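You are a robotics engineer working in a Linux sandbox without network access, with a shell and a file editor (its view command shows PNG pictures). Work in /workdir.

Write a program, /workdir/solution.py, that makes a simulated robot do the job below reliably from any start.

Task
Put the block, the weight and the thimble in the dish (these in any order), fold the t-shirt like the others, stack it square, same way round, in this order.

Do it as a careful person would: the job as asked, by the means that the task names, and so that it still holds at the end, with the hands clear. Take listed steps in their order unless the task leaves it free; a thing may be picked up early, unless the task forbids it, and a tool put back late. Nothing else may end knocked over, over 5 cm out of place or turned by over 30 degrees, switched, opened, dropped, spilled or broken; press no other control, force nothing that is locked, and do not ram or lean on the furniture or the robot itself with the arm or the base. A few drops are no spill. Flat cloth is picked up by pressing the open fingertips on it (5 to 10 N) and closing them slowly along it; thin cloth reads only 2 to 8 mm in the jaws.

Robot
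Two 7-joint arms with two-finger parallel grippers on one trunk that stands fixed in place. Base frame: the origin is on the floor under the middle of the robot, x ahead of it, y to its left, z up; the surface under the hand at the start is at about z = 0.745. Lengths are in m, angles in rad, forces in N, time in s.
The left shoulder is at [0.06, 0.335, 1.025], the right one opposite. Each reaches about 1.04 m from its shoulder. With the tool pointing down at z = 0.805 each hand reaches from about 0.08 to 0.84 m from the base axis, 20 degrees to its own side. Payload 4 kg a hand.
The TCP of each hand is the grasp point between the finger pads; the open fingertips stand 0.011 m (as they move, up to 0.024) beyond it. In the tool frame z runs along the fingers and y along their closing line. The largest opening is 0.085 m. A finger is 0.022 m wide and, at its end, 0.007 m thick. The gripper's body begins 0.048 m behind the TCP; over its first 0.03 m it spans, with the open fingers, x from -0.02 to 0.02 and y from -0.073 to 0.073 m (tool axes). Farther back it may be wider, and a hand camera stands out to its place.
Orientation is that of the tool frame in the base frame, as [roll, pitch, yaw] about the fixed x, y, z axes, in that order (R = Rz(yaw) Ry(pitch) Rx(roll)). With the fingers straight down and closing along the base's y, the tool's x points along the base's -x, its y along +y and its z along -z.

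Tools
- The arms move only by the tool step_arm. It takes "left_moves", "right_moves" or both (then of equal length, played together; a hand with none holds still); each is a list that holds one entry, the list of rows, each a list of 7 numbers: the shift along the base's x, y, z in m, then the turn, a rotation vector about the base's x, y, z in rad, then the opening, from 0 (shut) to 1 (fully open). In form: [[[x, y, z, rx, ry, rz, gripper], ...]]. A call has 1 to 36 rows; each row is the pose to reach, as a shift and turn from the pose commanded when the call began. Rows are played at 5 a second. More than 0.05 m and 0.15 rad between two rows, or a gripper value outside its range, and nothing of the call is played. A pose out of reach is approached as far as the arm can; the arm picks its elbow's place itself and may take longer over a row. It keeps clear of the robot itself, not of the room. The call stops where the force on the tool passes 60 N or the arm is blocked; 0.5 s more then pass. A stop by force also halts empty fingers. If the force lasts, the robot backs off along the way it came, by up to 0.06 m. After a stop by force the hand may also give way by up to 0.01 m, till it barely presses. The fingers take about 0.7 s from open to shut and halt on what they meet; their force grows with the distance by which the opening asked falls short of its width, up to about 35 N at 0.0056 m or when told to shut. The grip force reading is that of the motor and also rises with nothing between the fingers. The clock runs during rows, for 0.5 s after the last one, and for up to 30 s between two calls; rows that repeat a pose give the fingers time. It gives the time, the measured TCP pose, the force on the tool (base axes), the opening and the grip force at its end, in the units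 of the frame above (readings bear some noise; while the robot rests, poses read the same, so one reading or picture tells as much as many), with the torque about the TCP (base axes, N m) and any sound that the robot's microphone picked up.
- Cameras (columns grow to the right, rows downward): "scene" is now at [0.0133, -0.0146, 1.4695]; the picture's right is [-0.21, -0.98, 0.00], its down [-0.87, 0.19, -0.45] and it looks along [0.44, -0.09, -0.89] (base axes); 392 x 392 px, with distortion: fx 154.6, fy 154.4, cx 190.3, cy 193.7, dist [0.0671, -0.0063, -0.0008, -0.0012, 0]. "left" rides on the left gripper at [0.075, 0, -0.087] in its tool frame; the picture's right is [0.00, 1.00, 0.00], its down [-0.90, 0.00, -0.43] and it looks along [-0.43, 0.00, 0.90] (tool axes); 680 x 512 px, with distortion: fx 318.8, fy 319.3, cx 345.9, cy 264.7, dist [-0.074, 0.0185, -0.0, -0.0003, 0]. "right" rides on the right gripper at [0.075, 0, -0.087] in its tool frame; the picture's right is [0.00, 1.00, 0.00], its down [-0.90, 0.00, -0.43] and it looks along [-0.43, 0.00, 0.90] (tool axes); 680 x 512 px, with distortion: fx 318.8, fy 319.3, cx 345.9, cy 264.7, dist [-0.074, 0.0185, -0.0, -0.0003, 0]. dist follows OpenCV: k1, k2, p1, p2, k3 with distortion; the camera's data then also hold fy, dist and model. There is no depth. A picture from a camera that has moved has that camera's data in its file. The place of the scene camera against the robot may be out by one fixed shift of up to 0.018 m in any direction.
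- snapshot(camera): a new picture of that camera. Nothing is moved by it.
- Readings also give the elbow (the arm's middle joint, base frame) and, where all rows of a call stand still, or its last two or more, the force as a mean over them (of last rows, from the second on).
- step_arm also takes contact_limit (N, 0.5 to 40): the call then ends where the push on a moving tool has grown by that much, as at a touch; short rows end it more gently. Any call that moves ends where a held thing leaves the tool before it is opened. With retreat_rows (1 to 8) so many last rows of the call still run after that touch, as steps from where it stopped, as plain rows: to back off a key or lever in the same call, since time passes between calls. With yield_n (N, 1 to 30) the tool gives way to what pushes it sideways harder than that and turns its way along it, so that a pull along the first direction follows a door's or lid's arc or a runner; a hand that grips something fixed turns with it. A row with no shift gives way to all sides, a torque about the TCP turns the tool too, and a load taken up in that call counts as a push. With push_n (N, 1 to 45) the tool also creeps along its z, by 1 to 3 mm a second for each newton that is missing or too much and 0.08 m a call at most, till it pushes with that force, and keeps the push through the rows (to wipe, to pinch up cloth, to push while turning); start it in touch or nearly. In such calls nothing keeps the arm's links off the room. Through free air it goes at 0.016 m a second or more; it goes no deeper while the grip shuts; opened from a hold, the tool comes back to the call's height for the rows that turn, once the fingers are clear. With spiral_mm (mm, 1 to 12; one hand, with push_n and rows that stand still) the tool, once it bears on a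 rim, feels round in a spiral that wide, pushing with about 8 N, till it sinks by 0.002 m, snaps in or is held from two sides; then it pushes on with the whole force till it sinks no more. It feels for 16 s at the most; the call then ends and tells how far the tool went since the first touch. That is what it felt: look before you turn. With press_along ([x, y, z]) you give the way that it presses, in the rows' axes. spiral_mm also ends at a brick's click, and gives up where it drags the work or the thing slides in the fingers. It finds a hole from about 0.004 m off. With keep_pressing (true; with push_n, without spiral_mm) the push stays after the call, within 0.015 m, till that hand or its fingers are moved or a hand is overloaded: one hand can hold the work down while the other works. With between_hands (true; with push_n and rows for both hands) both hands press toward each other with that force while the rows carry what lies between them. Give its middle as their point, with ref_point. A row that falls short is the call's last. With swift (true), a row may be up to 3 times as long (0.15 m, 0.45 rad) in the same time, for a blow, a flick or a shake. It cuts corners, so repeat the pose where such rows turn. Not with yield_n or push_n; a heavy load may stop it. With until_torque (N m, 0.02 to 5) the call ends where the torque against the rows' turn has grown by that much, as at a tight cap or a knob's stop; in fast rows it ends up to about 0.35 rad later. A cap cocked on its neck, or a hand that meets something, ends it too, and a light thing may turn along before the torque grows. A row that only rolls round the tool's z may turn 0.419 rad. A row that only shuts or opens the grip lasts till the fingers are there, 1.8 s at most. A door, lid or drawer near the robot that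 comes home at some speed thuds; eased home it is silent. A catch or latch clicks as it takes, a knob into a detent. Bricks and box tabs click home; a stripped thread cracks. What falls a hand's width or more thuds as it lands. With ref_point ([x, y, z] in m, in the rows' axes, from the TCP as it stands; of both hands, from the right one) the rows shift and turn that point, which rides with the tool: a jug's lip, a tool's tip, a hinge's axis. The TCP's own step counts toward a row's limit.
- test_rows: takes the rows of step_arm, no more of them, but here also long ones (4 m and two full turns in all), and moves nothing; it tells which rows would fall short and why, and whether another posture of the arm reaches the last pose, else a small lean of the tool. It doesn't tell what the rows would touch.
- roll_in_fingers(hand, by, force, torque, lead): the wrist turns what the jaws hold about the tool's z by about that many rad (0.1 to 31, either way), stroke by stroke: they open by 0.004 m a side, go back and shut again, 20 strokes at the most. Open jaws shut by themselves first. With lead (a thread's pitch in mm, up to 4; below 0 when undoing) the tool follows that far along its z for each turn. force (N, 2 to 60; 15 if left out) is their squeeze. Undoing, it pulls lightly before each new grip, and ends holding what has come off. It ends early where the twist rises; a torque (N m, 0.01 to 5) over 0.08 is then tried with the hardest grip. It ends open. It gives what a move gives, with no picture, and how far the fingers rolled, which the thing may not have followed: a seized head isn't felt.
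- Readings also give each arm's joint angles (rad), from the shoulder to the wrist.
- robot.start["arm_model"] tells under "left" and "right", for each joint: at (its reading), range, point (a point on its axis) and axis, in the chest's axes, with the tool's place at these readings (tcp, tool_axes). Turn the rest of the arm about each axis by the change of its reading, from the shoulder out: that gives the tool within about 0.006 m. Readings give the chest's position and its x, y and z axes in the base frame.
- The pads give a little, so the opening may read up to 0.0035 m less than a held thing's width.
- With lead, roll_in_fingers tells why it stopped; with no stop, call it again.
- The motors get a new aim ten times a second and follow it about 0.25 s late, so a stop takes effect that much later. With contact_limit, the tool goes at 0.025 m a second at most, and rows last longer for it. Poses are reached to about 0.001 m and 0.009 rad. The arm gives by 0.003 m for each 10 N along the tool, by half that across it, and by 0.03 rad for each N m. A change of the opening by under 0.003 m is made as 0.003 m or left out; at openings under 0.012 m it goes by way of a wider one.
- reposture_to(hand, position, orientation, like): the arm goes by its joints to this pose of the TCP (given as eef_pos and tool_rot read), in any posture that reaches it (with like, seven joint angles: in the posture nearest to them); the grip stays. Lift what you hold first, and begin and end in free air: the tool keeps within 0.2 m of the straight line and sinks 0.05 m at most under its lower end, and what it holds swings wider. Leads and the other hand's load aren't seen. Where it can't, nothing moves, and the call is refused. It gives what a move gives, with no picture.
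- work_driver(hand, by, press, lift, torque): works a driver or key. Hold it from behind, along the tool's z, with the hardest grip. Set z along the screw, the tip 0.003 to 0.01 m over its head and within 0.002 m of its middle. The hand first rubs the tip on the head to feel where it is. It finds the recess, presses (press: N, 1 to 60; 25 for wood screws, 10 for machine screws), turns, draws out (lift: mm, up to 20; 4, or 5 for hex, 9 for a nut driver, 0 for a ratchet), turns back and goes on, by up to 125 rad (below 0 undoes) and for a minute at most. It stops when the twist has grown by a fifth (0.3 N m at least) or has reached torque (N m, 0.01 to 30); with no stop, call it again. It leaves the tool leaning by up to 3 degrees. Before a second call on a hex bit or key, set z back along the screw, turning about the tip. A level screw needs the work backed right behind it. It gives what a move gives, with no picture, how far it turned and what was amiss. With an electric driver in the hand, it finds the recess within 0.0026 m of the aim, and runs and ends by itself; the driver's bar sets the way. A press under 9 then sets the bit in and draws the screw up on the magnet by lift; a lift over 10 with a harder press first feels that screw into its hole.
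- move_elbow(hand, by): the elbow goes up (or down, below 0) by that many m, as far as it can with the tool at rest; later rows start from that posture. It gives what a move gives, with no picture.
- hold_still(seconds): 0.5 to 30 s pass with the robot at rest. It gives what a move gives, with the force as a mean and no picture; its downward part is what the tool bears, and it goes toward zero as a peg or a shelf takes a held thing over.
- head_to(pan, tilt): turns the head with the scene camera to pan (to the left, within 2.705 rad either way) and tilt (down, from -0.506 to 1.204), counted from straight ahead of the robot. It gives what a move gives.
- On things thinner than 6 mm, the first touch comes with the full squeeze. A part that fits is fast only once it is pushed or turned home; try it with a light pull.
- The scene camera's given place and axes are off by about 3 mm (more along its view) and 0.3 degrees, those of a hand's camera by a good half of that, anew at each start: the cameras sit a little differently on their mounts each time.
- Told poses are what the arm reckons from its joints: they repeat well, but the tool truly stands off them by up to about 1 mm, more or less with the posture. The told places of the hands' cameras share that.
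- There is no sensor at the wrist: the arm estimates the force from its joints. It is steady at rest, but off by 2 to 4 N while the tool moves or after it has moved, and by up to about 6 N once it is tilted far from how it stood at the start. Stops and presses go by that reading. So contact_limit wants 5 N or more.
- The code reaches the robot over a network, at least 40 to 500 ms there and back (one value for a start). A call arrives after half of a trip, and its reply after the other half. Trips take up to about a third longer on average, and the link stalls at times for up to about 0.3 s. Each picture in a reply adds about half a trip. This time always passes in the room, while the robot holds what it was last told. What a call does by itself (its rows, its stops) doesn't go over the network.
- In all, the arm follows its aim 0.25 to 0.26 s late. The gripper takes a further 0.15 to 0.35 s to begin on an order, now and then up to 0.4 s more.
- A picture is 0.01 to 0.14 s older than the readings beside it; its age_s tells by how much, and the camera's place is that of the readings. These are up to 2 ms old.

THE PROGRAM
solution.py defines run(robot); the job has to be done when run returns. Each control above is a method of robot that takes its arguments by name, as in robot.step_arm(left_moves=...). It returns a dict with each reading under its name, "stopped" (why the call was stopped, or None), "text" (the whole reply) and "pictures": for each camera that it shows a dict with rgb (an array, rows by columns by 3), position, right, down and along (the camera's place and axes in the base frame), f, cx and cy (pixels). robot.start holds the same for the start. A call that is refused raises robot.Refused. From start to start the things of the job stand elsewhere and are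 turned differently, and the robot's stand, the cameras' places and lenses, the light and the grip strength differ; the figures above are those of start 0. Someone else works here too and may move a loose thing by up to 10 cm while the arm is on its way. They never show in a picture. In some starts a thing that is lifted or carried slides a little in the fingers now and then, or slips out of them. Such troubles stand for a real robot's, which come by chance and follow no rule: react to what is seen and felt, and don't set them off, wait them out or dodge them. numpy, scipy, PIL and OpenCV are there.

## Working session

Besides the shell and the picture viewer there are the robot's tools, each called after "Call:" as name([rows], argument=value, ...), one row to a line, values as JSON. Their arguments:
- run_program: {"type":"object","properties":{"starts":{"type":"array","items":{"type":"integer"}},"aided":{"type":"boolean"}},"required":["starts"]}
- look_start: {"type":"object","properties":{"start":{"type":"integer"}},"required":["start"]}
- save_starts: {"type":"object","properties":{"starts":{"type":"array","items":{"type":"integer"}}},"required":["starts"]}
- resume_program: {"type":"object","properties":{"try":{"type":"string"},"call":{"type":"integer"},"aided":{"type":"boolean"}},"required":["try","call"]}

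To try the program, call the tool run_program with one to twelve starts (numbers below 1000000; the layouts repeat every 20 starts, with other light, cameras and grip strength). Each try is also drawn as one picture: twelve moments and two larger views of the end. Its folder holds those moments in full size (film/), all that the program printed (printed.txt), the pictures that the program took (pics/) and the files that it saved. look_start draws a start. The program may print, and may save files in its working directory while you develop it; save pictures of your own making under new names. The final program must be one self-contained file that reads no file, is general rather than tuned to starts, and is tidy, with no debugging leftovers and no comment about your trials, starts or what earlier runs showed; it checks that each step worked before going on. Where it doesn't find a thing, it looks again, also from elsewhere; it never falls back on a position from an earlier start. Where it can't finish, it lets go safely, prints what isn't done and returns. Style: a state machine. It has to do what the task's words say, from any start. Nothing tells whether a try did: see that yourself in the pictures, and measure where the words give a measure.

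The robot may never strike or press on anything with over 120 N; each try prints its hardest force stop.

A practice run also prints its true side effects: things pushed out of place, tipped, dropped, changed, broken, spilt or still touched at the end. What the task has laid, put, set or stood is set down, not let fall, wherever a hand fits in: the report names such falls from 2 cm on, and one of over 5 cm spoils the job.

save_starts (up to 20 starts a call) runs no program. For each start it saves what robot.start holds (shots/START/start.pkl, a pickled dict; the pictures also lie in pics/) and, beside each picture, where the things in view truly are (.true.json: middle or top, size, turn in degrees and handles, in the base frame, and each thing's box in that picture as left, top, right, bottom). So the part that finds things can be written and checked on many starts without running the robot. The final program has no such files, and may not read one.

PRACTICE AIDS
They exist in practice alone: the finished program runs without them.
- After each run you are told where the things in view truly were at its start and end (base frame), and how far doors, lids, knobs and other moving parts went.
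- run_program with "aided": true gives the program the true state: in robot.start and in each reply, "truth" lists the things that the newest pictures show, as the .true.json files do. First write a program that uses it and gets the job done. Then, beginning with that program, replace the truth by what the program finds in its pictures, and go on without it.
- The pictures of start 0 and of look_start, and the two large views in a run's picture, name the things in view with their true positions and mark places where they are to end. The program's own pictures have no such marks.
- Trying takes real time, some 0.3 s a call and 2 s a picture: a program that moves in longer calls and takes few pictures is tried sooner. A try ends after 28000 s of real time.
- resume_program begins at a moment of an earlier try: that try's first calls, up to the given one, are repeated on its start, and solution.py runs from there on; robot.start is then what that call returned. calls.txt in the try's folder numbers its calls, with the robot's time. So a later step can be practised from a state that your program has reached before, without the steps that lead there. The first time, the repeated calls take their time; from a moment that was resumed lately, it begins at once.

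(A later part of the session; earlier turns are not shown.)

```bash
cd /workdir; sed -n 860,1320p dev/core.py
```

```text
        """Look for the thing where it was last, then from other places."""
        last = self.places.get(thing, self.shirt).centre
        spots = [last, self.dish.centre] + [self.shirt.point(*spot) for spot in (
            (0, 0), (-0.05, 0.18), (-0.05, -0.15), (0.15, 0.15), (0.15, -0.15), (-0.15, 0))]
        for spot in spots:
            hand = "left" if spot[1] > self.shirt.centre[1] - 0.03 else "right"
            self.park(OTHER[hand])
            patch = self.sight(thing, self.arms.look_down(hand, spot, 0.2, 70 * SIDE[hand]), spot)
            if patch:
                return patch
        raise Trouble(f"the {thing.name} is not in sight")

    # -- the loose things

    def room_to_rim(self, points):
        """How far the points keep from the dish's rim; negative if they reach over it."""
        outside = self.dish.distance(points.mean(axis=0)) > -RIM_WIDTH / 2
        return self.dish.distance(points).min() if outside else -self.dish.distance(points).max() - RIM_WIDTH

    def room(self, thing, points):
        """How far the points keep from the rim and the other things, counted up to a centimetre."""
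        return min(0.01, self.room_to_rim(points),
                   *(other.distance(points).min() for other in self.others(thing).values()))

    def in_dish(self, thing, patch, margin=-0.002):
        return self.dish.distance(thing.axis(patch)).max() < -margin - thing.width / 2

    def well_placed(self, thing, patch):
        """Whether the thing lies in the dish, clear of the rim, and leaves room for those to come."""
        strays = np.abs(self.dish.local(thing.axis(patch))[:, 1] - thing.slot[1]).max()
        in_the_way = thing.oblong and strays > 0.012 and len(self.waiting) > 1
        return self.in_dish(thing, patch, margin=0.22 * thing.width) and not in_the_way

    def free_slot(self, thing):
        """The thing's place in the dish, moved along it if something else lies there."""
        along, across = thing.slot

        def merit(shift):
            marks = thing.finger_marks(self.dish.point(along + shift, across), self.dish.heading, thing.width + 0.01)
            return self.room(thing, marks) - 0.01 * abs(shift)

        shifts = [0.0] if thing.oblong else [s for s in np.arange(-0.14, 0.14, 0.005) if abs(along + s) < 0.075]
        return along + max(shifts, key=merit), across

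    def plan_grip(self, thing, patch):
        """The place, closing line and opening that leave the fingers most room, and how low they may go."""
        closings = [patch.heading + 90] if thing.oblong else self.dish.heading + np.array([0, 30, -30, 60, -60, 90])
        grips = [(patch.centre + aside * unit(closing + 90), closing, thing.width + play)
                 for aside in (0, 0.004, -0.004) for play in (0.04, 0.028, 0.018) for closing in closings]
        grip = max(grips, key=lambda grip: self.room(thing, thing.finger_marks(*grip)) + 0.25 * grip[2]
                   - 0.5 * np.linalg.norm(grip[0] - patch.centre))
        over_rim = self.room_to_rim(thing.finger_marks(*grip)) < -0.002 and TABLE + thing.height > RIM + 0.01
        return *grip, RIM if over_rim else thing.tip_height

    def plan_carry(self, thing, patch):
        """The hand, and its poses at the thing and in the dish, with the least lean that reaches both."""
        spot, taking, gap, height = self.plan_grip(thing, patch)
        slot, leaving = self.dish.point(*self.free_slot(thing)), self.dish.heading + 90 * thing.oblong
        for angle in range(0, 36, 3):
            for hand in SIDE:
                yaws = yaw_for(hand, spot, taking), yaw_for(hand, slot, leaving)
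                for toward in range(0, 360, 30) if angle else [0]:
                    take, leave = (Aim(at_height(xy, height), yaw, unit(toward + yaw) * angle, 0.0)
                                   for xy, yaw in zip((spot, slot), yaws))
                    if all(strain(hand, aim.wrist + [0, 0, z]) <= 0 for aim in (take, leave) for z in (0, 0.05)):
                        lift = (thing.width / 2 + 0.007) * abs(take.axes[1][2]) + 0.011 * abs(take.axes[0][2])
                        return hand, take.shifted(z=lift, gap=gap), leave.shifted(z=lift)
        raise Trouble(f"the {thing.name} is out of reach")

    def approach(self, thing):
        """Bring open jaws over the thing, following it if it has been moved.  None if it needs no carrying."""
        patch = self.places.get(thing) or self.search(thing)
        for _ in range(5):
            self.places[thing] = patch
            hand, take, _ = self.plan_carry(thing, patch)
            self.park(OTHER[hand])
            self.arms.travel({hand: replace(take, gap=OPEN).backed_off(0.1)})
            view = self.arms.view(hand)
            if self.dish.distance(patch.centre) < 0.04:
                self.dish = refit_dish(view, self.dish) or self.dish
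            seen = self.sight(thing, view, patch.centre)
            settled = seen and np.linalg.norm(seen.centre - patch.centre) < 0.02 and (
                abs(nearest_angle(seen.heading - patch.heading, 0, 180)) < 15)
            patch = self.places[thing] = seen or self.search(thing)
            if self.well_placed(thing, patch):
                return None
            carry = self.plan_carry(thing, patch)
            if settled and carry[0] == hand:
                return carry
        raise Trouble(f"the {thing.name} does not stay where it was seen")

    def pick(self, thing, hand, take):
        """Grip the thing.  Returns by how much the fingers stayed higher than planned, as on the dish's rim."""
        arms = self.arms
        arms.go({hand: [take.backed_off(0.045)]}, rest=1)
        if not thing.oblong:
            before = self.places[thing].centre
            seen = self.sight(thing, arms.view(hand), before) or self.places[thing]
            if np.linalg.norm(seen.centre - before) > 0.02:
                raise Trouble(f"the {thing.name} is no longer under the hand")
            take = take.shifted((seen.centre - before) / 2)
        arms.move({hand: [take]}, step=0.01, contact_limit=10)
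        high = arms.now(hand).tip[2] - take.tip[2]
        if high > (0.02 if self.dish.distance(take.tip[:2]) < 0.05 else 0.006):
            raise Trouble(f"the fingers met something on their way down to the {thing.name}")
        arms.set_gap({hand: 0.0})
        if not 0.4 * thing.width < arms.width(hand) < thing.width + 0.012:
            raise Trouble(f"the jaws did not close on the {thing.name}")
        return high

    def carry(self, thing, hand, path, **how):
        arms = self.arms
        arrived = arms.move({hand: path}, **how)
        if arms.width(hand) < 0.4 * thing.width or "left the tool" in str(arms.reading["stopped"]):
            self.places[thing] = replace(self.places[thing], centre=arms.now(hand).tip[:2])
            raise Trouble(f"the {thing.name} slipped out of the fingers")
        if not arrived and "contact_limit" not in how:
            raise Trouble(f"the hand was stopped with the {thing.name} in it")

    def place(self, thing, hand, leave):
        """Carry the thing low, so that a slip does little harm, and set it down in the dish."""
        arms = self.arms
        way = np.linspace(arms.now(hand).tip[:2], leave.tip[:2], 30)
        lift = max([RIM - CLOTH + 0.014] + [other.height + 0.006 for other, patch in self.others(thing).items()
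                                            if patch.distance(way[2:-2]).min() < thing.length / 2])
        lifted = arms.now(hand).shifted(z=lift)
        path = [lifted, leave.shifted(z=lift)]
        slot = self.dish.local(leave.tip[:2])
        for _ in range(2):
            self.carry(thing, hand, path, step=0.03, rest=1)
            dish = refit_dish(arms.view(hand), self.dish)
            if dish is None:
                raise Trouble("the dish is not under the hand", redo=self.seek_dish)
            shift = dish.point(*slot) - leave.tip[:2]
            leave = leave.shifted(shift, yaw=leave.yaw + dish.heading - self.dish.heading)
            self.dish, path = dish, [leave.shifted(z=lift)]
            if np.linalg.norm(shift) < 0.015:
                break
        else:
            self.carry(thing, hand, [lifted], step=0.02)
            raise Trouble("the dish moves along with the hand", redo=self.seek_dish)
        self.carry(thing, hand, path, rest=1)
        self.carry(thing, hand, [leave.shifted(z=-0.006)], step=0.005, contact_limit=6)
        arms.set_gap({hand: arms.width(hand) + 0.009})
        self.places[thing] = thing.at(leave.tip[:2], dish.heading)
        arms.go({hand: [arms.now(hand).backed_off(0.05)]}, step=0.02)

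    def seek_dish(self):
        self.look_at_dish(self.dish.centre if self.dish else self.shirt.point(-0.1, 0.3))
        return self.clear_thing

    def clear_thing(self):
        thing = self.waiting[0]
        if carry := self.approach(thing):
            hand, take, leave = carry
            high = self.pick(thing, hand, take)
            self.place(thing, hand, leave.shifted(z=max(high, 0.0)))
        self.waiting.pop(0)
        return self.clear_thing if self.waiting else self.check_dish

    def check_dish(self):
        view = self.look_at_dish(self.dish.centre)
        for thing in THINGS:
            self.places[thing] = self.sight(thing, view, self.places[thing].centre) or self.search(thing)
        self.waiting = [thing for thing in THINGS if not self.in_dish(thing, self.places[thing])]
        if self.waiting:
            raise Trouble(f"the {self.waiting[0].name} is not well inside the dish", redo=self.clear_thing)
        return self.fold_left

    # -- folding

    def pinch(self, pinches):
        """Pinch up the cloth's edge with both hands.  Returns the pinches as they were made."""
        arms = self.arms
        arms.travel({hand: pinch.aim.backed_off(0.05) for hand, pinch in pinches.items()})
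        for hand, pinch in pinches.items():
            plan = Plan(arms.view(hand), pinch.edge, pinch.height, 0.05, 0.0007)
            edge, _ = fit_edge(plan.xy[plan.cloth], pinch.edge, pinch.outward, 0.014)
            if np.linalg.norm(edge - pinch.edge) > 0.014:
                raise Trouble("the cloth's edge is not where it was")
            pinches[hand] = replace(pinch, edge=edge)
        arms.go({hand: [pinch.aim.backed_off(0.015), pinch.aim] for hand, pinch in pinches.items()}, step=0.02)
        arms.press(pinches, 7)
        # The inner finger stays on its spot while the outer one scoops up the edge.
        arms.move({hand: [arms.now(hand).shifted(-unit(pinch.outward) * (pinch.pose.gap / 2 - 0.002), gap=0.0)]
                   for hand, pinch in pinches.items()}, rows=6, rest=1, push_n=7)
        if any(arms.width(hand) < pinch.thinnest for hand, pinch in pinches.items()):
            self.release({hand: unit(pinch.outward) * 0.02 for hand, pinch in pinches.items()}, rise=0.004)
            raise Trouble("a pinch did not catch all layers of the cloth")
        return pinches

    def draw(self, paths, **how):
        """Move both hands with the cloth in them."""
        arrived = self.arms.move(paths, **how)
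        if any(self.arms.width(hand) < 0.0005 for hand in paths):
            raise Trouble("the cloth slipped out of the fingers")
        if not arrived:
            raise Trouble("the hands were stopped with the cloth in them")

    def release(self, strokes, rise=0.0):
        """Open a little and stroke outward, so that the pinched bit unrolls and lies flat."""
        arms = self.arms
        gaps = {hand: max(0.013, arms.width(hand) + 0.008) for hand in strokes}
        arms.set_gap(gaps, rest=2)
        arms.go({hand: [arms.now(hand).shifted(stroke, rise, gap=gaps[hand] + 0.014)]
                 for hand, stroke in strokes.items()}, step=0.012)
        arms.go({hand: [arms.now(hand).shifted(stroke / 4, 0.05)] for hand, stroke in strokes.items()})

    def fold_side(self, side, points):
        """Fold one side in: its own hand takes the cuff, the other hand the corner of the hem."""
        sign, other = SIDE[side], OTHER[side]
        flank = Flank.find(points, sign, self.shirt.heading)
        if flank is None:
            return
        if self.body_width is None:
            self.body_width = (flank.hem_corner - extreme(points, flank.heading - 135 * sign)) @ unit(flank.heading + 90 * sign)
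        outward = flank.heading + 90 * sign
        out = unit(outward)
        spine = flank.hem_corner - out * self.body_width / 2
        cuff_yaw = nearest_angle(flank.cuff_outward - 90 * sign, 0)
        pinches = self.pinch({
            side: Pinch(flank.cuff, flank.cuff_outward, 0.04,
                        Aim(None, cuff_yaw, unit(cuff_yaw) * 8, 0.046).tipped(flank.cuff_outward + 180, 2.5), 0.0008),
            other: Pinch(flank.hem_corner + 0.02 * unit(flank.heading), outward, 0.031,
                         Aim(None, flank.heading, -out * 3, 0.036), 0.0008)})
        end_yaw = flank.heading - 0.8 * (cuff_yaw - flank.heading)
        ends = {side: Aim(None, end_yaw, unit(end_yaw) * 12, 0.0), other: Aim(None, flank.heading, out * 10, 0.0)}
        creases = {side: FOLDED_WIDTH / 2 + 0.009, other: FOLDED_WIDTH / 2 - 0.001}
        heights = {side: 0.015 if side == "left" else 0.026, other: 0.012}
        paths = {}
        for hand, pinch in pinches.items():
            radius = (pinch.inner - spine) @ out - creases[hand]
            start = replace(self.arms.now(hand), tip=at_height(pinch.inner, CLOTH))
            end = reachable(hand, replace(ends[hand], tip=at_height(pinch.inner - 2 * radius * out, CLOTH)))
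            # A path close to a triangle leaves the flap hanging slack, so the shirt stays put.
            paths[hand] = [start.toward(end, t).shifted(
                z=radius * (0.65 * (1 - abs(2 * t - 1)) + 0.25 * np.sin(np.pi * t))
                + max(0.012 * min(1, 4 * t), heights[hand] * t ** 2)).on_corner()
                for t in np.linspace(0, 1, 17)[1:]]
        self.draw(paths)
        self.release({side: unit(2 * flank.heading - flank.cuff_outward) * 0.052, other: -out * 0.025})
        self.shirt = replace(self.shirt, centre=spine + unit(flank.heading) * self.shirt.length / 2,
                             heading=flank.heading)

    def fold_left(self):
        self.fold_side("left", self.look_at_spread_shirt()[1])
        return self.shift_shirt

    def slide(self, paths, force):
        """Press on the cloth at the first aim of each path and take it along over the table."""
        arms = self.arms
        arms.travel({hand: path[0].shifted(z=0.04) for hand, path in paths.items()})
        arms.go({hand: path[:1] for hand, path in paths.items()}, step=0.02)
        arms.press(paths, force)
        arms.move({hand: [replace(aim, tip=at_height(aim.tip, arms.now(hand).tip[2])) for aim in path[1:]]
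                   for hand, path in paths.items()}, step=0.015, rest=1, push_n=force)
        arms.go({hand: [arms.now(hand).shifted(z=0.06)] for hand in paths})

    def shift_shirt(self):
        """Slide the shirt to where both hands reach its hem and its other side well."""
        hem = self.shirt.point(-self.shirt.length / 2)
        room = self.dish.centre[1] - self.dish.width / 2 - hem[1] - FOLDED_WIDTH / 2 - 0.025
        shift = np.array([max(0.0, 0.36 - hem[0]), np.clip(-0.07 - hem[1], 0.0, max(room, 0.0))])
        if np.linalg.norm(shift) > 0.03:
            self.park("left")
            starts = {hand: Aim.upright(self.shirt.point(along, 0.0), TABLE - 0.007, self.shirt.heading + 90 * SIDE[hand])
                      for hand, along in (("left", -0.13), ("right", 0.105))}
            self.slide({hand: [start, start.shifted(shift)] for hand, start in starts.items()}, 5)
            self.shirt = replace(self.shirt, centre=self.shirt.centre + shift)
            self.park("right")           # its forearm stands over the left wrist
        return self.fold_right

    def fold_right(self):
        _, points = self.look_at_spread_shirt()
        if Flank.find(points, SIDE["left"], self.shirt.heading):
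            raise Trouble("the left sleeve did not stay folded in", redo=self.fold_left)
        self.fold_side("right", points)
        return self.fold_half

    def look_at_folded(self, height):
        """The strip or packet on the table, as a rectangle and as points."""
        self.park("left")
        for _ in range(3):
            view = self.arms.look_down("right", self.shirt.centre, 0.24, -90)
            plan = Plan(view, self.shirt.centre, height, 0.4)
            part = plan.cloth_at(self.shirt.centre)
            self.shirt = fit_patch(plan.xy[part], self.shirt.heading)
            if plan.whole(part):
                return plan.xy[part]
        raise Trouble("the whole t-shirt does not come into view")

    def pinch_end(self, points, outward, hold, bite, thickness, thinnest):
        """Take one end of the strip or packet with both hands.  Returns the hold as made, and its middle."""
        patch = self.shirt
        gap = bite + 0.008
        tilt = -np.sign(unit(outward) @ patch.ahead) * np.degrees(thickness / gap)
        middle, outward = fit_edge(points, patch.centre, outward, 0.4 * patch.width)
        heading = nearest_angle(outward, patch.heading, 180)
        across = unit(heading + 90)
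        pinches = self.pinch({hand: Pinch(middle + across * sign * hold.half_span, outward, bite,
                                          edge_aim(hand, None, heading, hold.yaw[hand], hold.inward[hand], tilt, gap),
                                          thinnest, CLOTH + thickness) for hand, sign in SIDE.items()})
        left, right = (self.arms.now(hand).tip[:2] for hand in SIDE)
        inner = np.mean([pinch.inner for pinch in pinches.values()], axis=0)
        return (replace(hold, half_span=(left - right) @ across / 2),
                inner + across * (((left + right) / 2 - inner) @ across))

    def fold_half(self):
        """Bring the hem up to the collar."""
        points = self.look_at_folded(CLOTH + 0.002)
        strip = self.shirt
        if strip.width > FOLDED_WIDTH + 0.04:
            raise Trouble("the right side did not stay folded in", redo=self.fold_right)
        if strip.length < FOLDED_LENGTH + 0.05:
            return self.turn_packet
        bite = 0.046
        hold = EdgeHold(0.355 * strip.width, {"left": 90, "right": -90}, {"left": 22, "right": 22})
        hold, middle = self.pinch_end(points, strip.heading + 180, hold, bite, 0.003, 0.0035)
        crease = strip.length - FOLDED_LENGTH
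        radius = crease - bite

        def station(along, z, pitch):
            return middle + along * strip.ahead, CLOTH + z, strip.heading, pitch

        # Lifting back toward the robot drags the collar within reach.
        back = min(0.0, 0.37 - middle[0])
        self.draw(hold.paths([station(0.003, 0.05, 4), station(back, radius, 4)]), step=0.02, rest=2)
        plan = Plan(self.arms.view("right"), middle + 0.3 * strip.ahead, CLOTH, 0.25)
        lying = plan.xy[plan.cloth_at(middle + 0.28 * strip.ahead, 0.005)]
        collar = np.percentile((lying - middle) @ strip.ahead, 99.97)
        fold = collar - strip.length + crease
        self.draw(hold.paths([station(fold, radius + 0.004, -3), station(fold + 0.6 * radius, 0.55 * radius, -9),
                              station(fold + radius - 0.008, 0.018, -12)]), step=0.02, rest=2)
        self.release({hand: strip.ahead * 0.065 for hand in SIDE}, rise=-0.003)
        self.shirt = replace(strip, centre=middle + strip.ahead * (fold + collar) / 2, length=collar - fold)
        return self.turn_packet

    def turn_packet(self):
        """Turn the packet half round on the table, so that its fold is at the far end."""
        self.look_at_folded(TABLE + 0.012)
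        packet = self.shirt
        if packet.length > FOLDED_LENGTH + 0.05:
            raise Trouble("the t-shirt did not stay folded in half", redo=self.fold_half)
        self.folded = True
        start = Aim.upright(packet.point(-0.01), TABLE - 0.006, packet.heading - 90)
        goal = np.array([0.5, min(packet.centre[1], self.dish.centre[1] - self.dish.width / 2 - 0.16)])
        clear = replace(start, tip=at_height((start.tip[0], goal[1]), TABLE))
        self.slide({"right": [start, clear, Aim.upright(goal, TABLE, -271)]}, 7)
        self.shirt = replace(packet, centre=goal - [0.01, 0], heading=0.0)
        return self.ease_pile

    # -- stacking

    def look_at_pile(self):
        self.park("left")
        near = self.pile.centre if self.pile else self.shirt.point(0, -0.35)
        for offset in ((0, 0), (0, 0), (0, 0), (0.15, 0), (-0.15, 0)):
            view = self.arms.look_down("right", near + offset, 0.27, -90)
            plan = Plan(view, near + offset, TABLE + 0.036, 0.3, 0.001)
            for part in plan.blobs(plan.cloth, 0.003, 0.012):
                if self.shirt.distance(plan.xy[part].mean(axis=0)) > 0.03:
                    pile = fit_patch(plan.xy[part], 0.0)
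                    if plan.whole(part) and np.linalg.norm(pile.centre - near - offset) < 0.025:
                        self.pile = pile
                        return
                    near = pile.centre
        raise Trouble("the pile is not in sight")

    def ease_pile(self):
        """If the left hand cannot reach well past the pile, push the pile's far end a little toward it."""
        arms = self.arms
        for _ in range(3):
            self.look_at_pile()
            pile = self.pile
            home = self.pile_home = self.pile_home or pile
            goals = [pile] + [goal for goal in (pile.turned(angle, -0.1) for angle in range(3, 21))
                              if goal.heading - home.heading < 20 and np.linalg.norm(goal.centre - home.centre) < 0.035]
            goal = next((goal for goal in goals if Laying.reach(goal) >= 0.036), goals[-1])
            if goal is pile:
                break
            side = -(pile.width + FINGER_WIDTH) / 2 - 0.006
            start, end = (Aim.upright(patch.point(0.075, across), TABLE + 0.006, patch.heading - 90, 0.0)
                          for patch, across in ((pile, side - 0.012), (goal, side)))
            arms.travel({"right": start.shifted(z=0.06)})
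            if not arms.move({"right": [start]}, step=0.01, contact_limit=8):
                raise Trouble("the fingers met something beside the pile")
            arms.go({"right": [end, end.shifted(-0.012 * goal.aside)]}, step=0.006)
        else:
            self.look_at_pile()
        return self.stack

    def stray_on_pile(self):
        """How much farther the collar end of the packet, still held, stands out on the pile's left than on its right."""
        plan = Plan(self.arms.view("left"), self.pile.point(0.08), PILE_TOP + 0.022, 0.17, 0.001)
        along, across = self.pile.local(plan.xy[plan.cloth_at(self.pile.point(0.06), 0.005)]).T
        return np.percentile(across[along > 0.04], [0.5, 99.5]).sum()

    def stack(self):
        """Take the packet up by its fold and lay it on the pile, anew if it comes to lie askew."""
        points = self.look_at_folded(TABLE + 0.012)
        packet, pile = self.shirt, self.pile
        if max(abs(packet.length - FOLDED_LENGTH), abs(packet.width - FOLDED_WIDTH)) > 0.04:
            self.folded = False
            raise Unfinished("the folded t-shirt is out of shape")
        beyond = pile.length / 2 + Laying.reach(pile)
        if beyond < 0:
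            raise Unfinished("the pile is out of the left hand's reach")
        hold, middle = self.pinch_end(points, packet.heading, Laying.hold_for(pile, beyond),
                                      Laying.BITE, 0.0063, 0.005)
        laying = Laying(hold, packet, middle, replace(pile, centre=pile.point(0, packet.local(middle)[1])))
        self.draw(laying.lift(), step=0.025)
        self.draw(laying.carry(), step=0.025, rest=3)
        for tries_left in (2, 1, 0):
            self.draw(laying.lower(), step=0.02, rest=1)
            self.draw(laying.wipe(), step=0.015, rest=2)
            stray = self.stray_on_pile()
            if abs(stray) < 0.02 or not tries_left:
                break
            self.draw(laying.peel(), step=0.02, rest=4)
            laying.uneven += 0.6 * np.clip(stray, -0.035, 0.035)
        return self.leave_packet

    def leave_packet(self):
        if min(self.arms.width(hand) for hand in SIDE) < 0.012:
            self.release({hand: -self.pile.ahead * (Laying.BITE + 0.01) for hand in SIDE}, rise=-0.004)
        return self.check_stack

    def check_stack(self):
        self.park("left")
        view = self.arms.look_down("right", self.pile.centre, 0.29, self.pile.heading + Laying.HOLD.yaw["right"])
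        plan = Plan(view, self.pile.centre, PILE_TOP + 0.015, 0.3, 0.001)
        outline = self.pile.local(plan.xy[plan.cloth_at(self.pile.centre)])
        overhang = np.abs(np.percentile(outline, [0.1, 99.9], axis=0)) - [self.pile.length / 2, self.pile.width / 2]
        if np.abs(overhang).max() > 0.025:
            raise Unfinished(f"an edge lies {np.abs(overhang).max() * 100:.1f} cm off the pile's")
        self.stacked = True


def run(robot):
    job = Job(robot)
    try:
        job.run(job.survey)
    except Unfinished as reason:
        job.let_go()
        print(f"Stopped because {reason}. Not done: {'; '.join(job.not_done())}.")
```

```bash
cd /workdir; cat mk.py; cat dev/debug.py; for f in tmp/sl2.py tmp/tr.py tmp/fin.py; do echo "--- $f"; cat $f; done; ls runs | tail -30; ls runs/034_start48
```

```text
#!/usr/bin/env python
# mk.py [stop=STATE] [verb=N] [resume=path.pk] [as=STATE] [extra=file]
import sys,base64,re,os
o=dict(a.split('=',1) for a in sys.argv[1:])
core=open('/workdir/dev/core.py').read()
states=sorted(set(re.findall(r'return self\.(\w+)(?: if [^\n]* else self\.(\w+))?\n',core[core.index('class Job'):])))
names={n for p in states for n in p if n}|{'survey'}
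names={n for n in names if f'def {n}(self)' in core}
res=None
if 'resume' in o:
    b=os.path.basename(o['resume'])[:-3].split('_',2)
    res=(o.get('as',b[2]),int(b[1]),base64.b64encode(open(o['resume'],'rb').read()).decode())
    print('resume at call',res[1],res[0])
wrap=[n for n in ("pinch","draw") if f"def {n}(" in core and "nowrap" not in o]
cfg=f"\nSTOP={o.get('stop')!r}; VERB={int(o.get('verb',1))}; RESUME={res!r}; STATES={sorted(names)!r}; WRAP={wrap!r}\n"
extra=open(o['extra']).read() if 'extra' in o else ''
open('/workdir/solution.py','w').write(core+'\n'+extra+cfg+open('/workdir/dev/debug.py').read())
compile(open('/workdir/solution.py').read(),'s','exec'); print(sorted(names))


# ================= development harness
import pickle as _pk, time as _tm, base64 as _b64, traceback as _tb
np.set_printoptions(precision=3, suppress=True, linewidth=200)
_D = dict(n=0, calls=0, t0=_tm.time(), state='', truth=None)
def _f(p):
    return None if p is None else f"({p.centre[0]:.3f},{p.centre[1]:.3f} h{p.heading:.1f} {p.length:.3f}x{p.width:.3f})"
class _Rob:
    def __init__(s, r): s._r = r; s.start = r.start; s.Refused = r.Refused
    def __getattr__(s, k):
        fn = getattr(s._r, k)
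        def call(**kw):
            _D['calls'] += 1
            r = fn(**kw)
            if 'left_eef_pos' in r:
                with open('log.txt', 'a') as _o: print(_D['calls'], _D['state'], *(f"{h[0]} {np.round(r[h+'_eef_pos'],3)} q{np.round(r[h+'_joint angles'],2)} w{r[h+'_grip_width']*1000:.1f} F{np.round(r[h+'_contact_force'])}" for h in SIDE), str(r.get('stopped') or '')[:40], file=_o)
            if r.get('truth') is not None: _D['truth'] = r['truth']
            if r.get('stopped') and 'left the tool' not in r['stopped'] and ('changed by as' not in r['stopped'] or VERB > 1): print(f"   c{_D['calls']} stop: {r['stopped'][:70]}")
            return r
        return call
_view = Arms.view
def _v(self, camera, picture=None):
    v = _view(self, camera, picture)
    aim = self.now(camera) if camera in SIDE else None
    d = dict(v.picture); d['white'] = self.white[camera]; d['truth'] = _D['truth']; d['call'] = _D['calls']
    d['aim'] = None if aim is None else (aim.tip, aim.yaw, aim.lean, self.width(camera))
    _pk.dump(d, open(f"v{_D['n']:02d}_{_D['state']}_{camera}.pkl", 'wb')); _D['n'] += 1
    return v
Arms.view = _v
_play = Arms.play
def _p(self, plans, options):
    ok = _play(self, plans, options)
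    if VERB > 1 or (not ok and not self.reading['stopped'] and _D.setdefault('txt', 0) < 2):
        print(f"   c{_D['calls']} ok={ok}", *(f"{h[0]} {self.now(h).tip} want {p[-1].tip} y{p[-1].yaw:.0f} l{p[-1].lean.round()} w{self.width(h):.4f} F{np.round(self.reading[h+'_contact_force'])} el{np.array(self.reading[h+'_elbow'])} q{np.round(self.reading[h+'_joint angles'],2)}" for h, p in plans.items()))
        if not ok and not self.reading['stopped'] and _D.setdefault('txt', 0) < 2: _D['txt'] += 1; print([l[-160:] for l in self.reading['text'].splitlines() if 'row' in l])
    return ok
Arms.play = _p
def _wrap(name):
    fn = getattr(Job, name)
    def w(self, *a, **k):
        r = fn(self, *a, **k)
        R = self.arms.reading
        if name == 'pinch' or _D.get('last') == 'pinch': print(f" {name[0]}{self.arms.width('left')*1000:.1f},{self.arms.width('right')*1000:.1f}", end='')
        _D['last'] = name
        return r
    w.__name__ = name
    setattr(Job, name, w)
_slant = Job.stray_on_pile
def _sl(self):
    r = _slant(self)
    t = next((o for o in _D['truth'] or [] if o['name'] == 'yellow t-shirt'), None)
    print(f" stray {r*1000:.0f}" + (f" neck{(self.pile.local(np.array(t['neck'][:2]))*1000).round()}" if t else ''), end='')
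    return r
Job.stray_on_pile = _sl
for _n in WRAP: _wrap(_n)
def _state(name):
    fn = getattr(Job, name)
    def w(self):
        _D['state'] = name
        keep = {k: v for k, v in vars(self).items() if k != 'arms'}
        keep['_arms'] = {k: v for k, v in vars(self.arms).items() if k not in ('robot', 'reading')}
        _pk.dump(_flat(keep), open(f"s_{_D['calls']:03d}_{name}.pk", 'wb'))
        if VERB and (VERB > 1 or name not in ('survey', 'seek_dish', 'clear_thing', 'check_dish', 'shift_shirt', 'leave_packet')): print(f"\n{name} c{_D['calls']} {_f(self.shirt) if name in ('turn_packet','stack','check_stack') else ''}" + (f" dish{_f(self.dish)} pile{_f(self.pile)}" if VERB > 1 else ''), end='', flush=True)
        if name == STOP: return None
        return fn(self)
    w.__name__ = name
    setattr(Job, name, w)
def _flat(o):
    if isinstance(o, Thing): return ('Thing', o.name)
    if hasattr(o, '__dataclass_fields__'): return ('DC', type(o).__name__, {k: _flat(v) for k, v in vars(o).items()})
    if isinstance(o, dict): return {_flat(k): _flat(v) for k, v in o.items()}
    if isinstance(o, list): return [_flat(v) for v in o]
    return o
def _unflat(o):
    if isinstance(o, tuple) and o and isinstance(o[0], str) and o[0] == 'Thing': return next(t for t in THINGS if t.name == o[1])
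    if isinstance(o, tuple) and o and isinstance(o[0], str) and o[0] == 'DC': return globals()[o[1]](**_unflat(o[2]))
    if isinstance(o, dict): return {_unflat(k): _unflat(v) for k, v in o.items()}
    if isinstance(o, list): return [_unflat(v) for v in o]
    return o
for _n in STATES: _state(_n)
_run = run
def run(robot):
    robot = _Rob(robot)
    if RESUME:
        name, calls, blob = RESUME
        _D['calls'] = calls
        init = Job.__init__
        def ini(self, r):
            r.start.setdefault('pictures', {})
            init(self, r)
            keep = _unflat(_pk.loads(_b64.b64decode(blob)))
            vars(self.arms).update(keep.pop('_arms')); vars(self).update(keep)
        Job.__init__ = ini
        jr = Job.run
        Job.run = lambda self, state: jr(self, getattr(self, name))
    _run(robot)
    print(f"end c{_D['calls']} real={_tm.time()-_D['t0']:.0f}")
--- tmp/sl2.py
import sys; sys.path.insert(0,'/workdir/tmp')
from fin import *
np.set_printoptions(precision=0,suppress=True,linewidth=200)
for run in sys.argv[1:]:
    p=pile_of(run)
    for k in (1,2,3):
        f=first(run,'stack',k,'left')
        if not f: continue
        v,d=load(f); s=next((o for o in d['truth'] if o['name']=='yellow t-shirt'),None)
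        plan=Plan(v,p.point(0.08),PILE_TOP+float(os.environ["Z"]),0.17,0.001)
        L=p.local(plan.xy[plan.cloth_at(p.point(0.06),0.005)]); far=L[L[:,0]>0.04]
        lo,hi=np.percentile(far[:,1],[0.5,99.5])
        c=p.local(np.array(s['corners'])[:,:2]); c=c[c[:,0]>0]; c=np.sort(c[:,1])
        print(run[9:],k,'seen',np.array([lo,hi])*1000,'mid %.0f'%((lo+hi)*500),'true',c*1000,'mid %.0f'%(c.mean()*1000),'neck',p.local(np.array(s['neck'][:2]))*1000)
--- tmp/tr.py
import sys; sys.path.insert(0,'/workdir/tmp')
from fin import *
np.set_printoptions(precision=0,suppress=True,linewidth=200)
def shirt(f):
    t=load(f)[1]['truth'] or []
    return next((o for o in t if o['name']=='yellow t-shirt'),None),[o for o in t if o['name'].startswith('folded')]
for run in sys.argv[1:]:
    f=first(run,'check_stack',-1)
    if not f: continue
    s,ps=shirt(f)
    if not s: continue
    p=max(ps,key=lambda o:o['centre'][2]); P=Patch(np.array(p['centre'][:2]),p['yaw']+90,0.229,0.189); e=pile_of(run)
    c=np.array(s['corners']); L=P.local(c[:,:2])*1000; o=np.argsort(np.arctan2(L[:,1],L[:,0]))
    tops=[shirt(first(run,a,k))[0]['top_z']-0.745 for a,k in (('fold_half',0),('turn_packet',0),('stack',0))]
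    print(run[5:],'est',P.local(e.centre)*1000,f'{e.heading-P.heading:.1f}','| ctr',P.local(np.array(s['centre'][:2]))*1000,'corn',*[np.r_[L[i],(c[i,2]-0.787)*1000] for i in o],'neck',P.local(np.array(s['neck'][:2]))*1000,'tops',np.array(tops)*1000,f"{(s['top_z']-0.787)*1000:.0f}",s['lies_open'])
--- tmp/fin.py
import sys; sys.path.insert(0,'/workdir/tmp')
from sheet import *
# final stack in pile axes with the pile's outline
def pile_of(run):
    f=sorted(glob.glob(f'{run}/s_*_check_stack.pk'))
    if not f: return None
    return Patch(**pickle.load(open(f[0],'rb'))['pile'][2])
def local(f,p,z,reach=0.16,px=380):
    v,d=load(f)
    st=np.linspace(reach,-reach,px); a,b=np.meshgrid(st,st,indexing='ij'); xy=p.centre+a[...,None]*p.ahead+b[...,None]*p.aside
    pix=v.project(np.dstack([xy,np.full(xy.shape[:2],z)])).astype(np.float32)
    im=cv2.remap(np.clip(v.rgb*215,0,255).astype(np.uint8),pix,None,cv2.INTER_CUBIC)[:,:,::-1].copy()
    k=px/(2*reach)
    for (l,w,c) in ((p.length,p.width,(255,0,0)),):
        cv2.rectangle(im,(int(px/2-w/2*k),int(px/2-l/2*k)),(int(px/2+w/2*k),int(px/2+l/2*k)),c,1)
    cv2.line(im,(8,px-10),(8+int(0.015*k),px-10),(0,0,255),2); cv2.line(im,(8,px-18),(8+int(0.025*k),px-18),(0,0,255),2)
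    cv2.putText(im,f.split('/')[-2]+f' {p.length:.3f}x{p.width:.3f}',(10,14),0,0.45,(255,0,0))
    return im
if __name__=='__main__':
    ims=[]; both=sys.argv[1]=='b'
    for run in sys.argv[2:]:
        p=pile_of(run)
        if p is None or not first(run,'check_stack'): continue
        if both: ims.append(local(first(run,'ease_pile',-1),p,0.781))
        ims.append(local(first(run,'check_stack',-1),p,0.795))
    tile(ims,4)
032_start2
032_start4
032_start5
032_start6
032_start7
032_start9
033_start1
033_start10
033_start14
033_start16
033_start17
033_start19
033_start2
033_start3
033_start5
033_start6
033_start7
033_start8
034_start40
034_start44
034_start47
034_start48
034_start49
034_start51
034_start52
034_start53
034_start55
034_start58
034_start61
034_start90
calls.txt
film
film.png
log.txt
pics
printed.txt
s_000_survey.pk
s_007_seek_dish.pk
s_010_clear_thing.pk
s_021_clear_thing.pk
s_034_clear_thing.pk
s_047_check_dish.pk
s_049_fold_left.pk
s_062_shift_shirt.pk
s_069_fold_right.pk
s_082_fold_half.pk
s_097_turn_packet.pk
s_106_ease_pile.pk
s_108_stack.pk
s_121_leave_packet.pk
s_124_check_stack.pk
solution.py
v00_survey_scene.pkl
v01_survey_left.pkl
v02_survey_right.pkl
v03_survey_right.pkl
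v04_seek_dish_left.pkl
v05_clear_thing_left.pkl
v06_clear_thing_left.pkl
v07_clear_thing_right.pkl
v08_clear_thing_right.pkl
v09_clear_thing_right.pkl
v10_clear_thing_left.pkl
v11_clear_thing_left.pkl
v12_clear_thing_left.pkl
v13_check_dish_left.pkl
v14_fold_left_right.pkl
v15_fold_left_left.pkl
v16_fold_left_right.pkl
v17_fold_right_right.pkl
v18_fold_right_right.pkl
v19_fold_right_left.pkl
v20_fold_half_right.pkl
v21_fold_half_left.pkl
v22_fold_half_right.pkl
v23_fold_half_right.pkl
v24_turn_packet_right.pkl
v25_ease_pile_right.pkl
v26_stack_right.pkl
v27_stack_left.pkl
v28_stack_right.pkl
v29_stack_left.pkl
v30_check_stack_right.pkl
```

```bash
cd /workdir; python tmp/tr.py runs/033_* runs/034_*; python tmp/fin.py b runs/034_start{48,90,44,53}; cat tmp/sheet.py
```

```text
033_start14 est [-2.  2.] -0.8 | ctr [-5.  1.] corn [-106.  -81.   13.] [  85. -110.   -6.] [ 87. 107.   7.] [-98.  80.  18.] neck [105. -17.] tops [38. 38. 34.] 35 0.28
033_start16 est [-3.  3.] -0.3 | ctr [ 0. -2.] corn [-106.  -76.   27.] [  97. -104.   20.] [104.  85.  17.] [-95.  80.  14.] neck [111. -14.] tops [41. 40. 38.] 35 0.27
033_start17 est [-2.  1.] -0.5 | ctr [-9. -3.] corn [-118.  -74.   16.] [  88. -105.    5.] [105.  85.   3.] [-94.  83.  19.] neck [111.  -6.] tops [34. 36. 35.] 33 0.28
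033_start19 est [-1.  2.] 0.3 | ctr [ 3. -2.] corn [-94. -83.  16.] [106. -95.  16.] [100.  92.   4.] [-89.  77.  13.] neck [115. -16.] tops [44. 41. 39.] 32 0.27
033_start2 est [-4.  5.] 0.8 | ctr [-7. -0.] corn [-105.  -77.   23.] [  86. -108.    0.] [95. 95.  7.] [-103.   82.   19.] neck [105.   1.] tops [37. 38. 34.] 34 0.27
033_start3 est [1. 2.] 0.3 | ctr [-3.  0.] corn [-105.  -76.   24.] [  83. -110.    7.] [100.  91.  18.] [-98.  79.  13.] neck [108.  -7.] tops [47. 42. 39.] 33 0.27
033_start5 est [-1.  2.] -0.4 | ctr [-0.  1.] corn [-102.  -73.   15.] [  75. -108.    0.] [101. 100.  11.] [-91.  82.  21.] neck [113.   1.] tops [41. 43. 42.] 35 0.27
033_start6 est [-1.  1.] 0.2 | ctr [-3. -8.] corn [-111.  -80.   22.] [  90. -107.   16.] [111.  70.  16.] [-83.  85.  16.] neck [109. -19.] tops [42. 40. 35.] 33 0.27
034_start40 est [-4.  5.] 0.2 | ctr [-5.  1.] corn [-98. -83.  19.] [104. -86.  11.] [99. 93. 18.] [-97.  85.  22.] neck [110.   4.] tops [25. 38. 38.] 35 0.27
034_start44 est [-1.  4.] -0.2 | ctr [-5.  4.] corn [-96. -80.  19.] [104. -88.  17.] [105.  82.  15.] [-103.   80.   20.] neck [112.  12.] tops [31. 37. 35.] 36 0.26
034_start47 est [ 1. -0.] -1.0 | ctr [1. 2.] corn [-99. -75.  22.] [105. -93.  10.] [105.  89.   2.] [-92.  83.  21.] neck [117.  -3.] tops [34. 39. 38.] 34 0.26
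034_start48 est [-2.  1.] 0.2 | ctr [-11.   7.] corn [-96. -82.  23.] [ 96. -78.   7.] [ 80. 105.   3.] [-116.   71.   23.] neck [101.  29.] tops [32. 41. 39.] 37 0.26
034_start49 est [-1.  3.] 0.3 | ctr [-7.  1.] corn [-89. -89.  22.] [106. -86.  22.] [107.  85.  11.] [-100.   87.   22.] neck [111.  13.] tops [30. 38. 37.] 33 0.27
034_start51 est [-2.  1.] -0.1 | ctr [-6.  6.] corn [-93. -79.  26.] [109. -69.  11.] [93. 97.  8.] [-108.   75.   15.] neck [108.  19.] tops [29. 40. 38.] 35 0.26
034_start52 est [-3.  5.] -0.2 | ctr [-6. -1.] corn [-108.  -76.   24.] [  87. -101.    3.] [95. 88. 20.] [-96.  83.  22.] neck [104.  -2.] tops [42. 39. 35.] 32 0.26
034_start53 est [-5.  4.] -0.2 | ctr [-11.   5.] corn [-107.  -79.   23.] [102. -85.   6.] [97. 96.  5.] [-109.   89.   21.] neck [106.   5.] tops [29. 39. 36.] 36 0.27
034_start55 est [-0.  2.] 0.5 | ctr [1. 1.] corn [-95. -80.  21.] [105. -97.  10.] [101.  95.   4.] [-100.   80.   19.] neck [114.   4.] tops [43. 43. 35.] 30 0.26
034_start58 est [-4.  4.] 0.3 | ctr [-12.   5.] corn [-104.  -81.   15.] [105. -75.   8.] [97. 97.  3.] [-113.   76.   19.] neck [106.  16.] tops [31. 39. 39.] 37 0.27
034_start61 est [-2.  0.] -0.0 | ctr [-10.  -3.] corn [-101.  -85.   22.] [103. -85.  13.] [93. 83.  7.] [-103.   76.   18.] neck [105.  -7.] tops [44. 45. 38.] 37 0.26
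034_start90 est [-4.  3.] -1.0 | ctr [-9.  5.] corn [-104.  -78.   20.] [109. -82.  14.] [104.  89.   1.] [-110.   82.   29.] neck [112.   8.] tops [31. 42. 39.] 34 0.27
import sys,pickle,glob,os; sys.path.insert(0,'/workdir/dev')
from core import *
# sheet.py pattern[,pattern] runs... : top views, x up, y left
def load(f):
    d=pickle.load(open(f,'rb')); a=d.get('aim')
    return View(d,d['white'],None if a is None else Aim(*a)),d
def top(f,c=None,z=CLOTH,reach=0.3,px=400):
    v,d=load(f)
    if c is None:
        p=np.array(d['position']); al=np.array(d['along'])*0.97-np.array(d['down'])*0.22; c=(p+al*(z-p[2])/al[2])[:2]
    st=np.linspace(reach,-reach,px); xy=c+np.stack(np.meshgrid(st,st,indexing='ij'),-1)
    pix=v.project(np.dstack([xy,np.full(xy.shape[:2],z)])).astype(np.float32)
    im=cv2.remap(np.clip(v.rgb*215,0,255).astype(np.uint8),pix,None,cv2.INTER_CUBIC)[:,:,::-1].copy()
    for k in range(-20,30):
        r=int((c[0]+reach-k*0.05)/(2*reach)*px); q=int((c[1]+reach-k*0.05)/(2*reach)*px)
        if 0<=r<px: cv2.line(im,(0,r),(6,r),(0,0,255)); k%2 or cv2.putText(im,f'{k*0.05:.1f}',(8,r+4),0,0.35,(0,0,255))
        if 0<=q<px: cv2.line(im,(q,px-1),(q,px-7),(0,0,255)); k%2 or cv2.putText(im,f'{k*0.05:.1f}',(q-10,px-10),0,0.35,(0,0,255))
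    cv2.putText(im,f.split('/')[-2][:]+' '+os.path.basename(f)[:-4],(30,14),0,0.42,(255,0,0))
    return im
def tile(ims,cols,out='tmp/a.png'):
    while len(ims)%cols: ims.append(np.zeros_like(ims[0]))
    cv2.imwrite(out,np.vstack([np.hstack(ims[i:i+cols]) for i in range(0,len(ims),cols)]))
def first(run,state,k=0,cam='right'):
    fs=sorted(glob.glob(f'{run}/v*_{state}_{cam}.pkl'),key=lambda f:int(os.path.basename(f)[1:].split('_')[0]))
    return fs[k] if len(fs)>(k if k>=0 else -k-1) else None
if __name__=='__main__':
    ims=[]; what=sys.argv[1].split(',')
    spec={'L':('fold_right',0,CLOTH,0.3),'S':('fold_half',0,CLOTH,0.26),'P':('turn_packet',0,0.757,0.18),'T':('stack',0,0.757,0.18),'pile':('ease_pile',-1,0.783,0.18),'E':('check_stack',0,0.80,0.18)}
    for run in sys.argv[2:]:
        for w in what:
            s,k,z,r=spec[w]; f=first(run,s,k)
            ims.append(top(f,None,z,r,380) if f else np.zeros((380,380,3),np.uint8))
    tile(ims,len(what) if len(what)>2 else 4)
```

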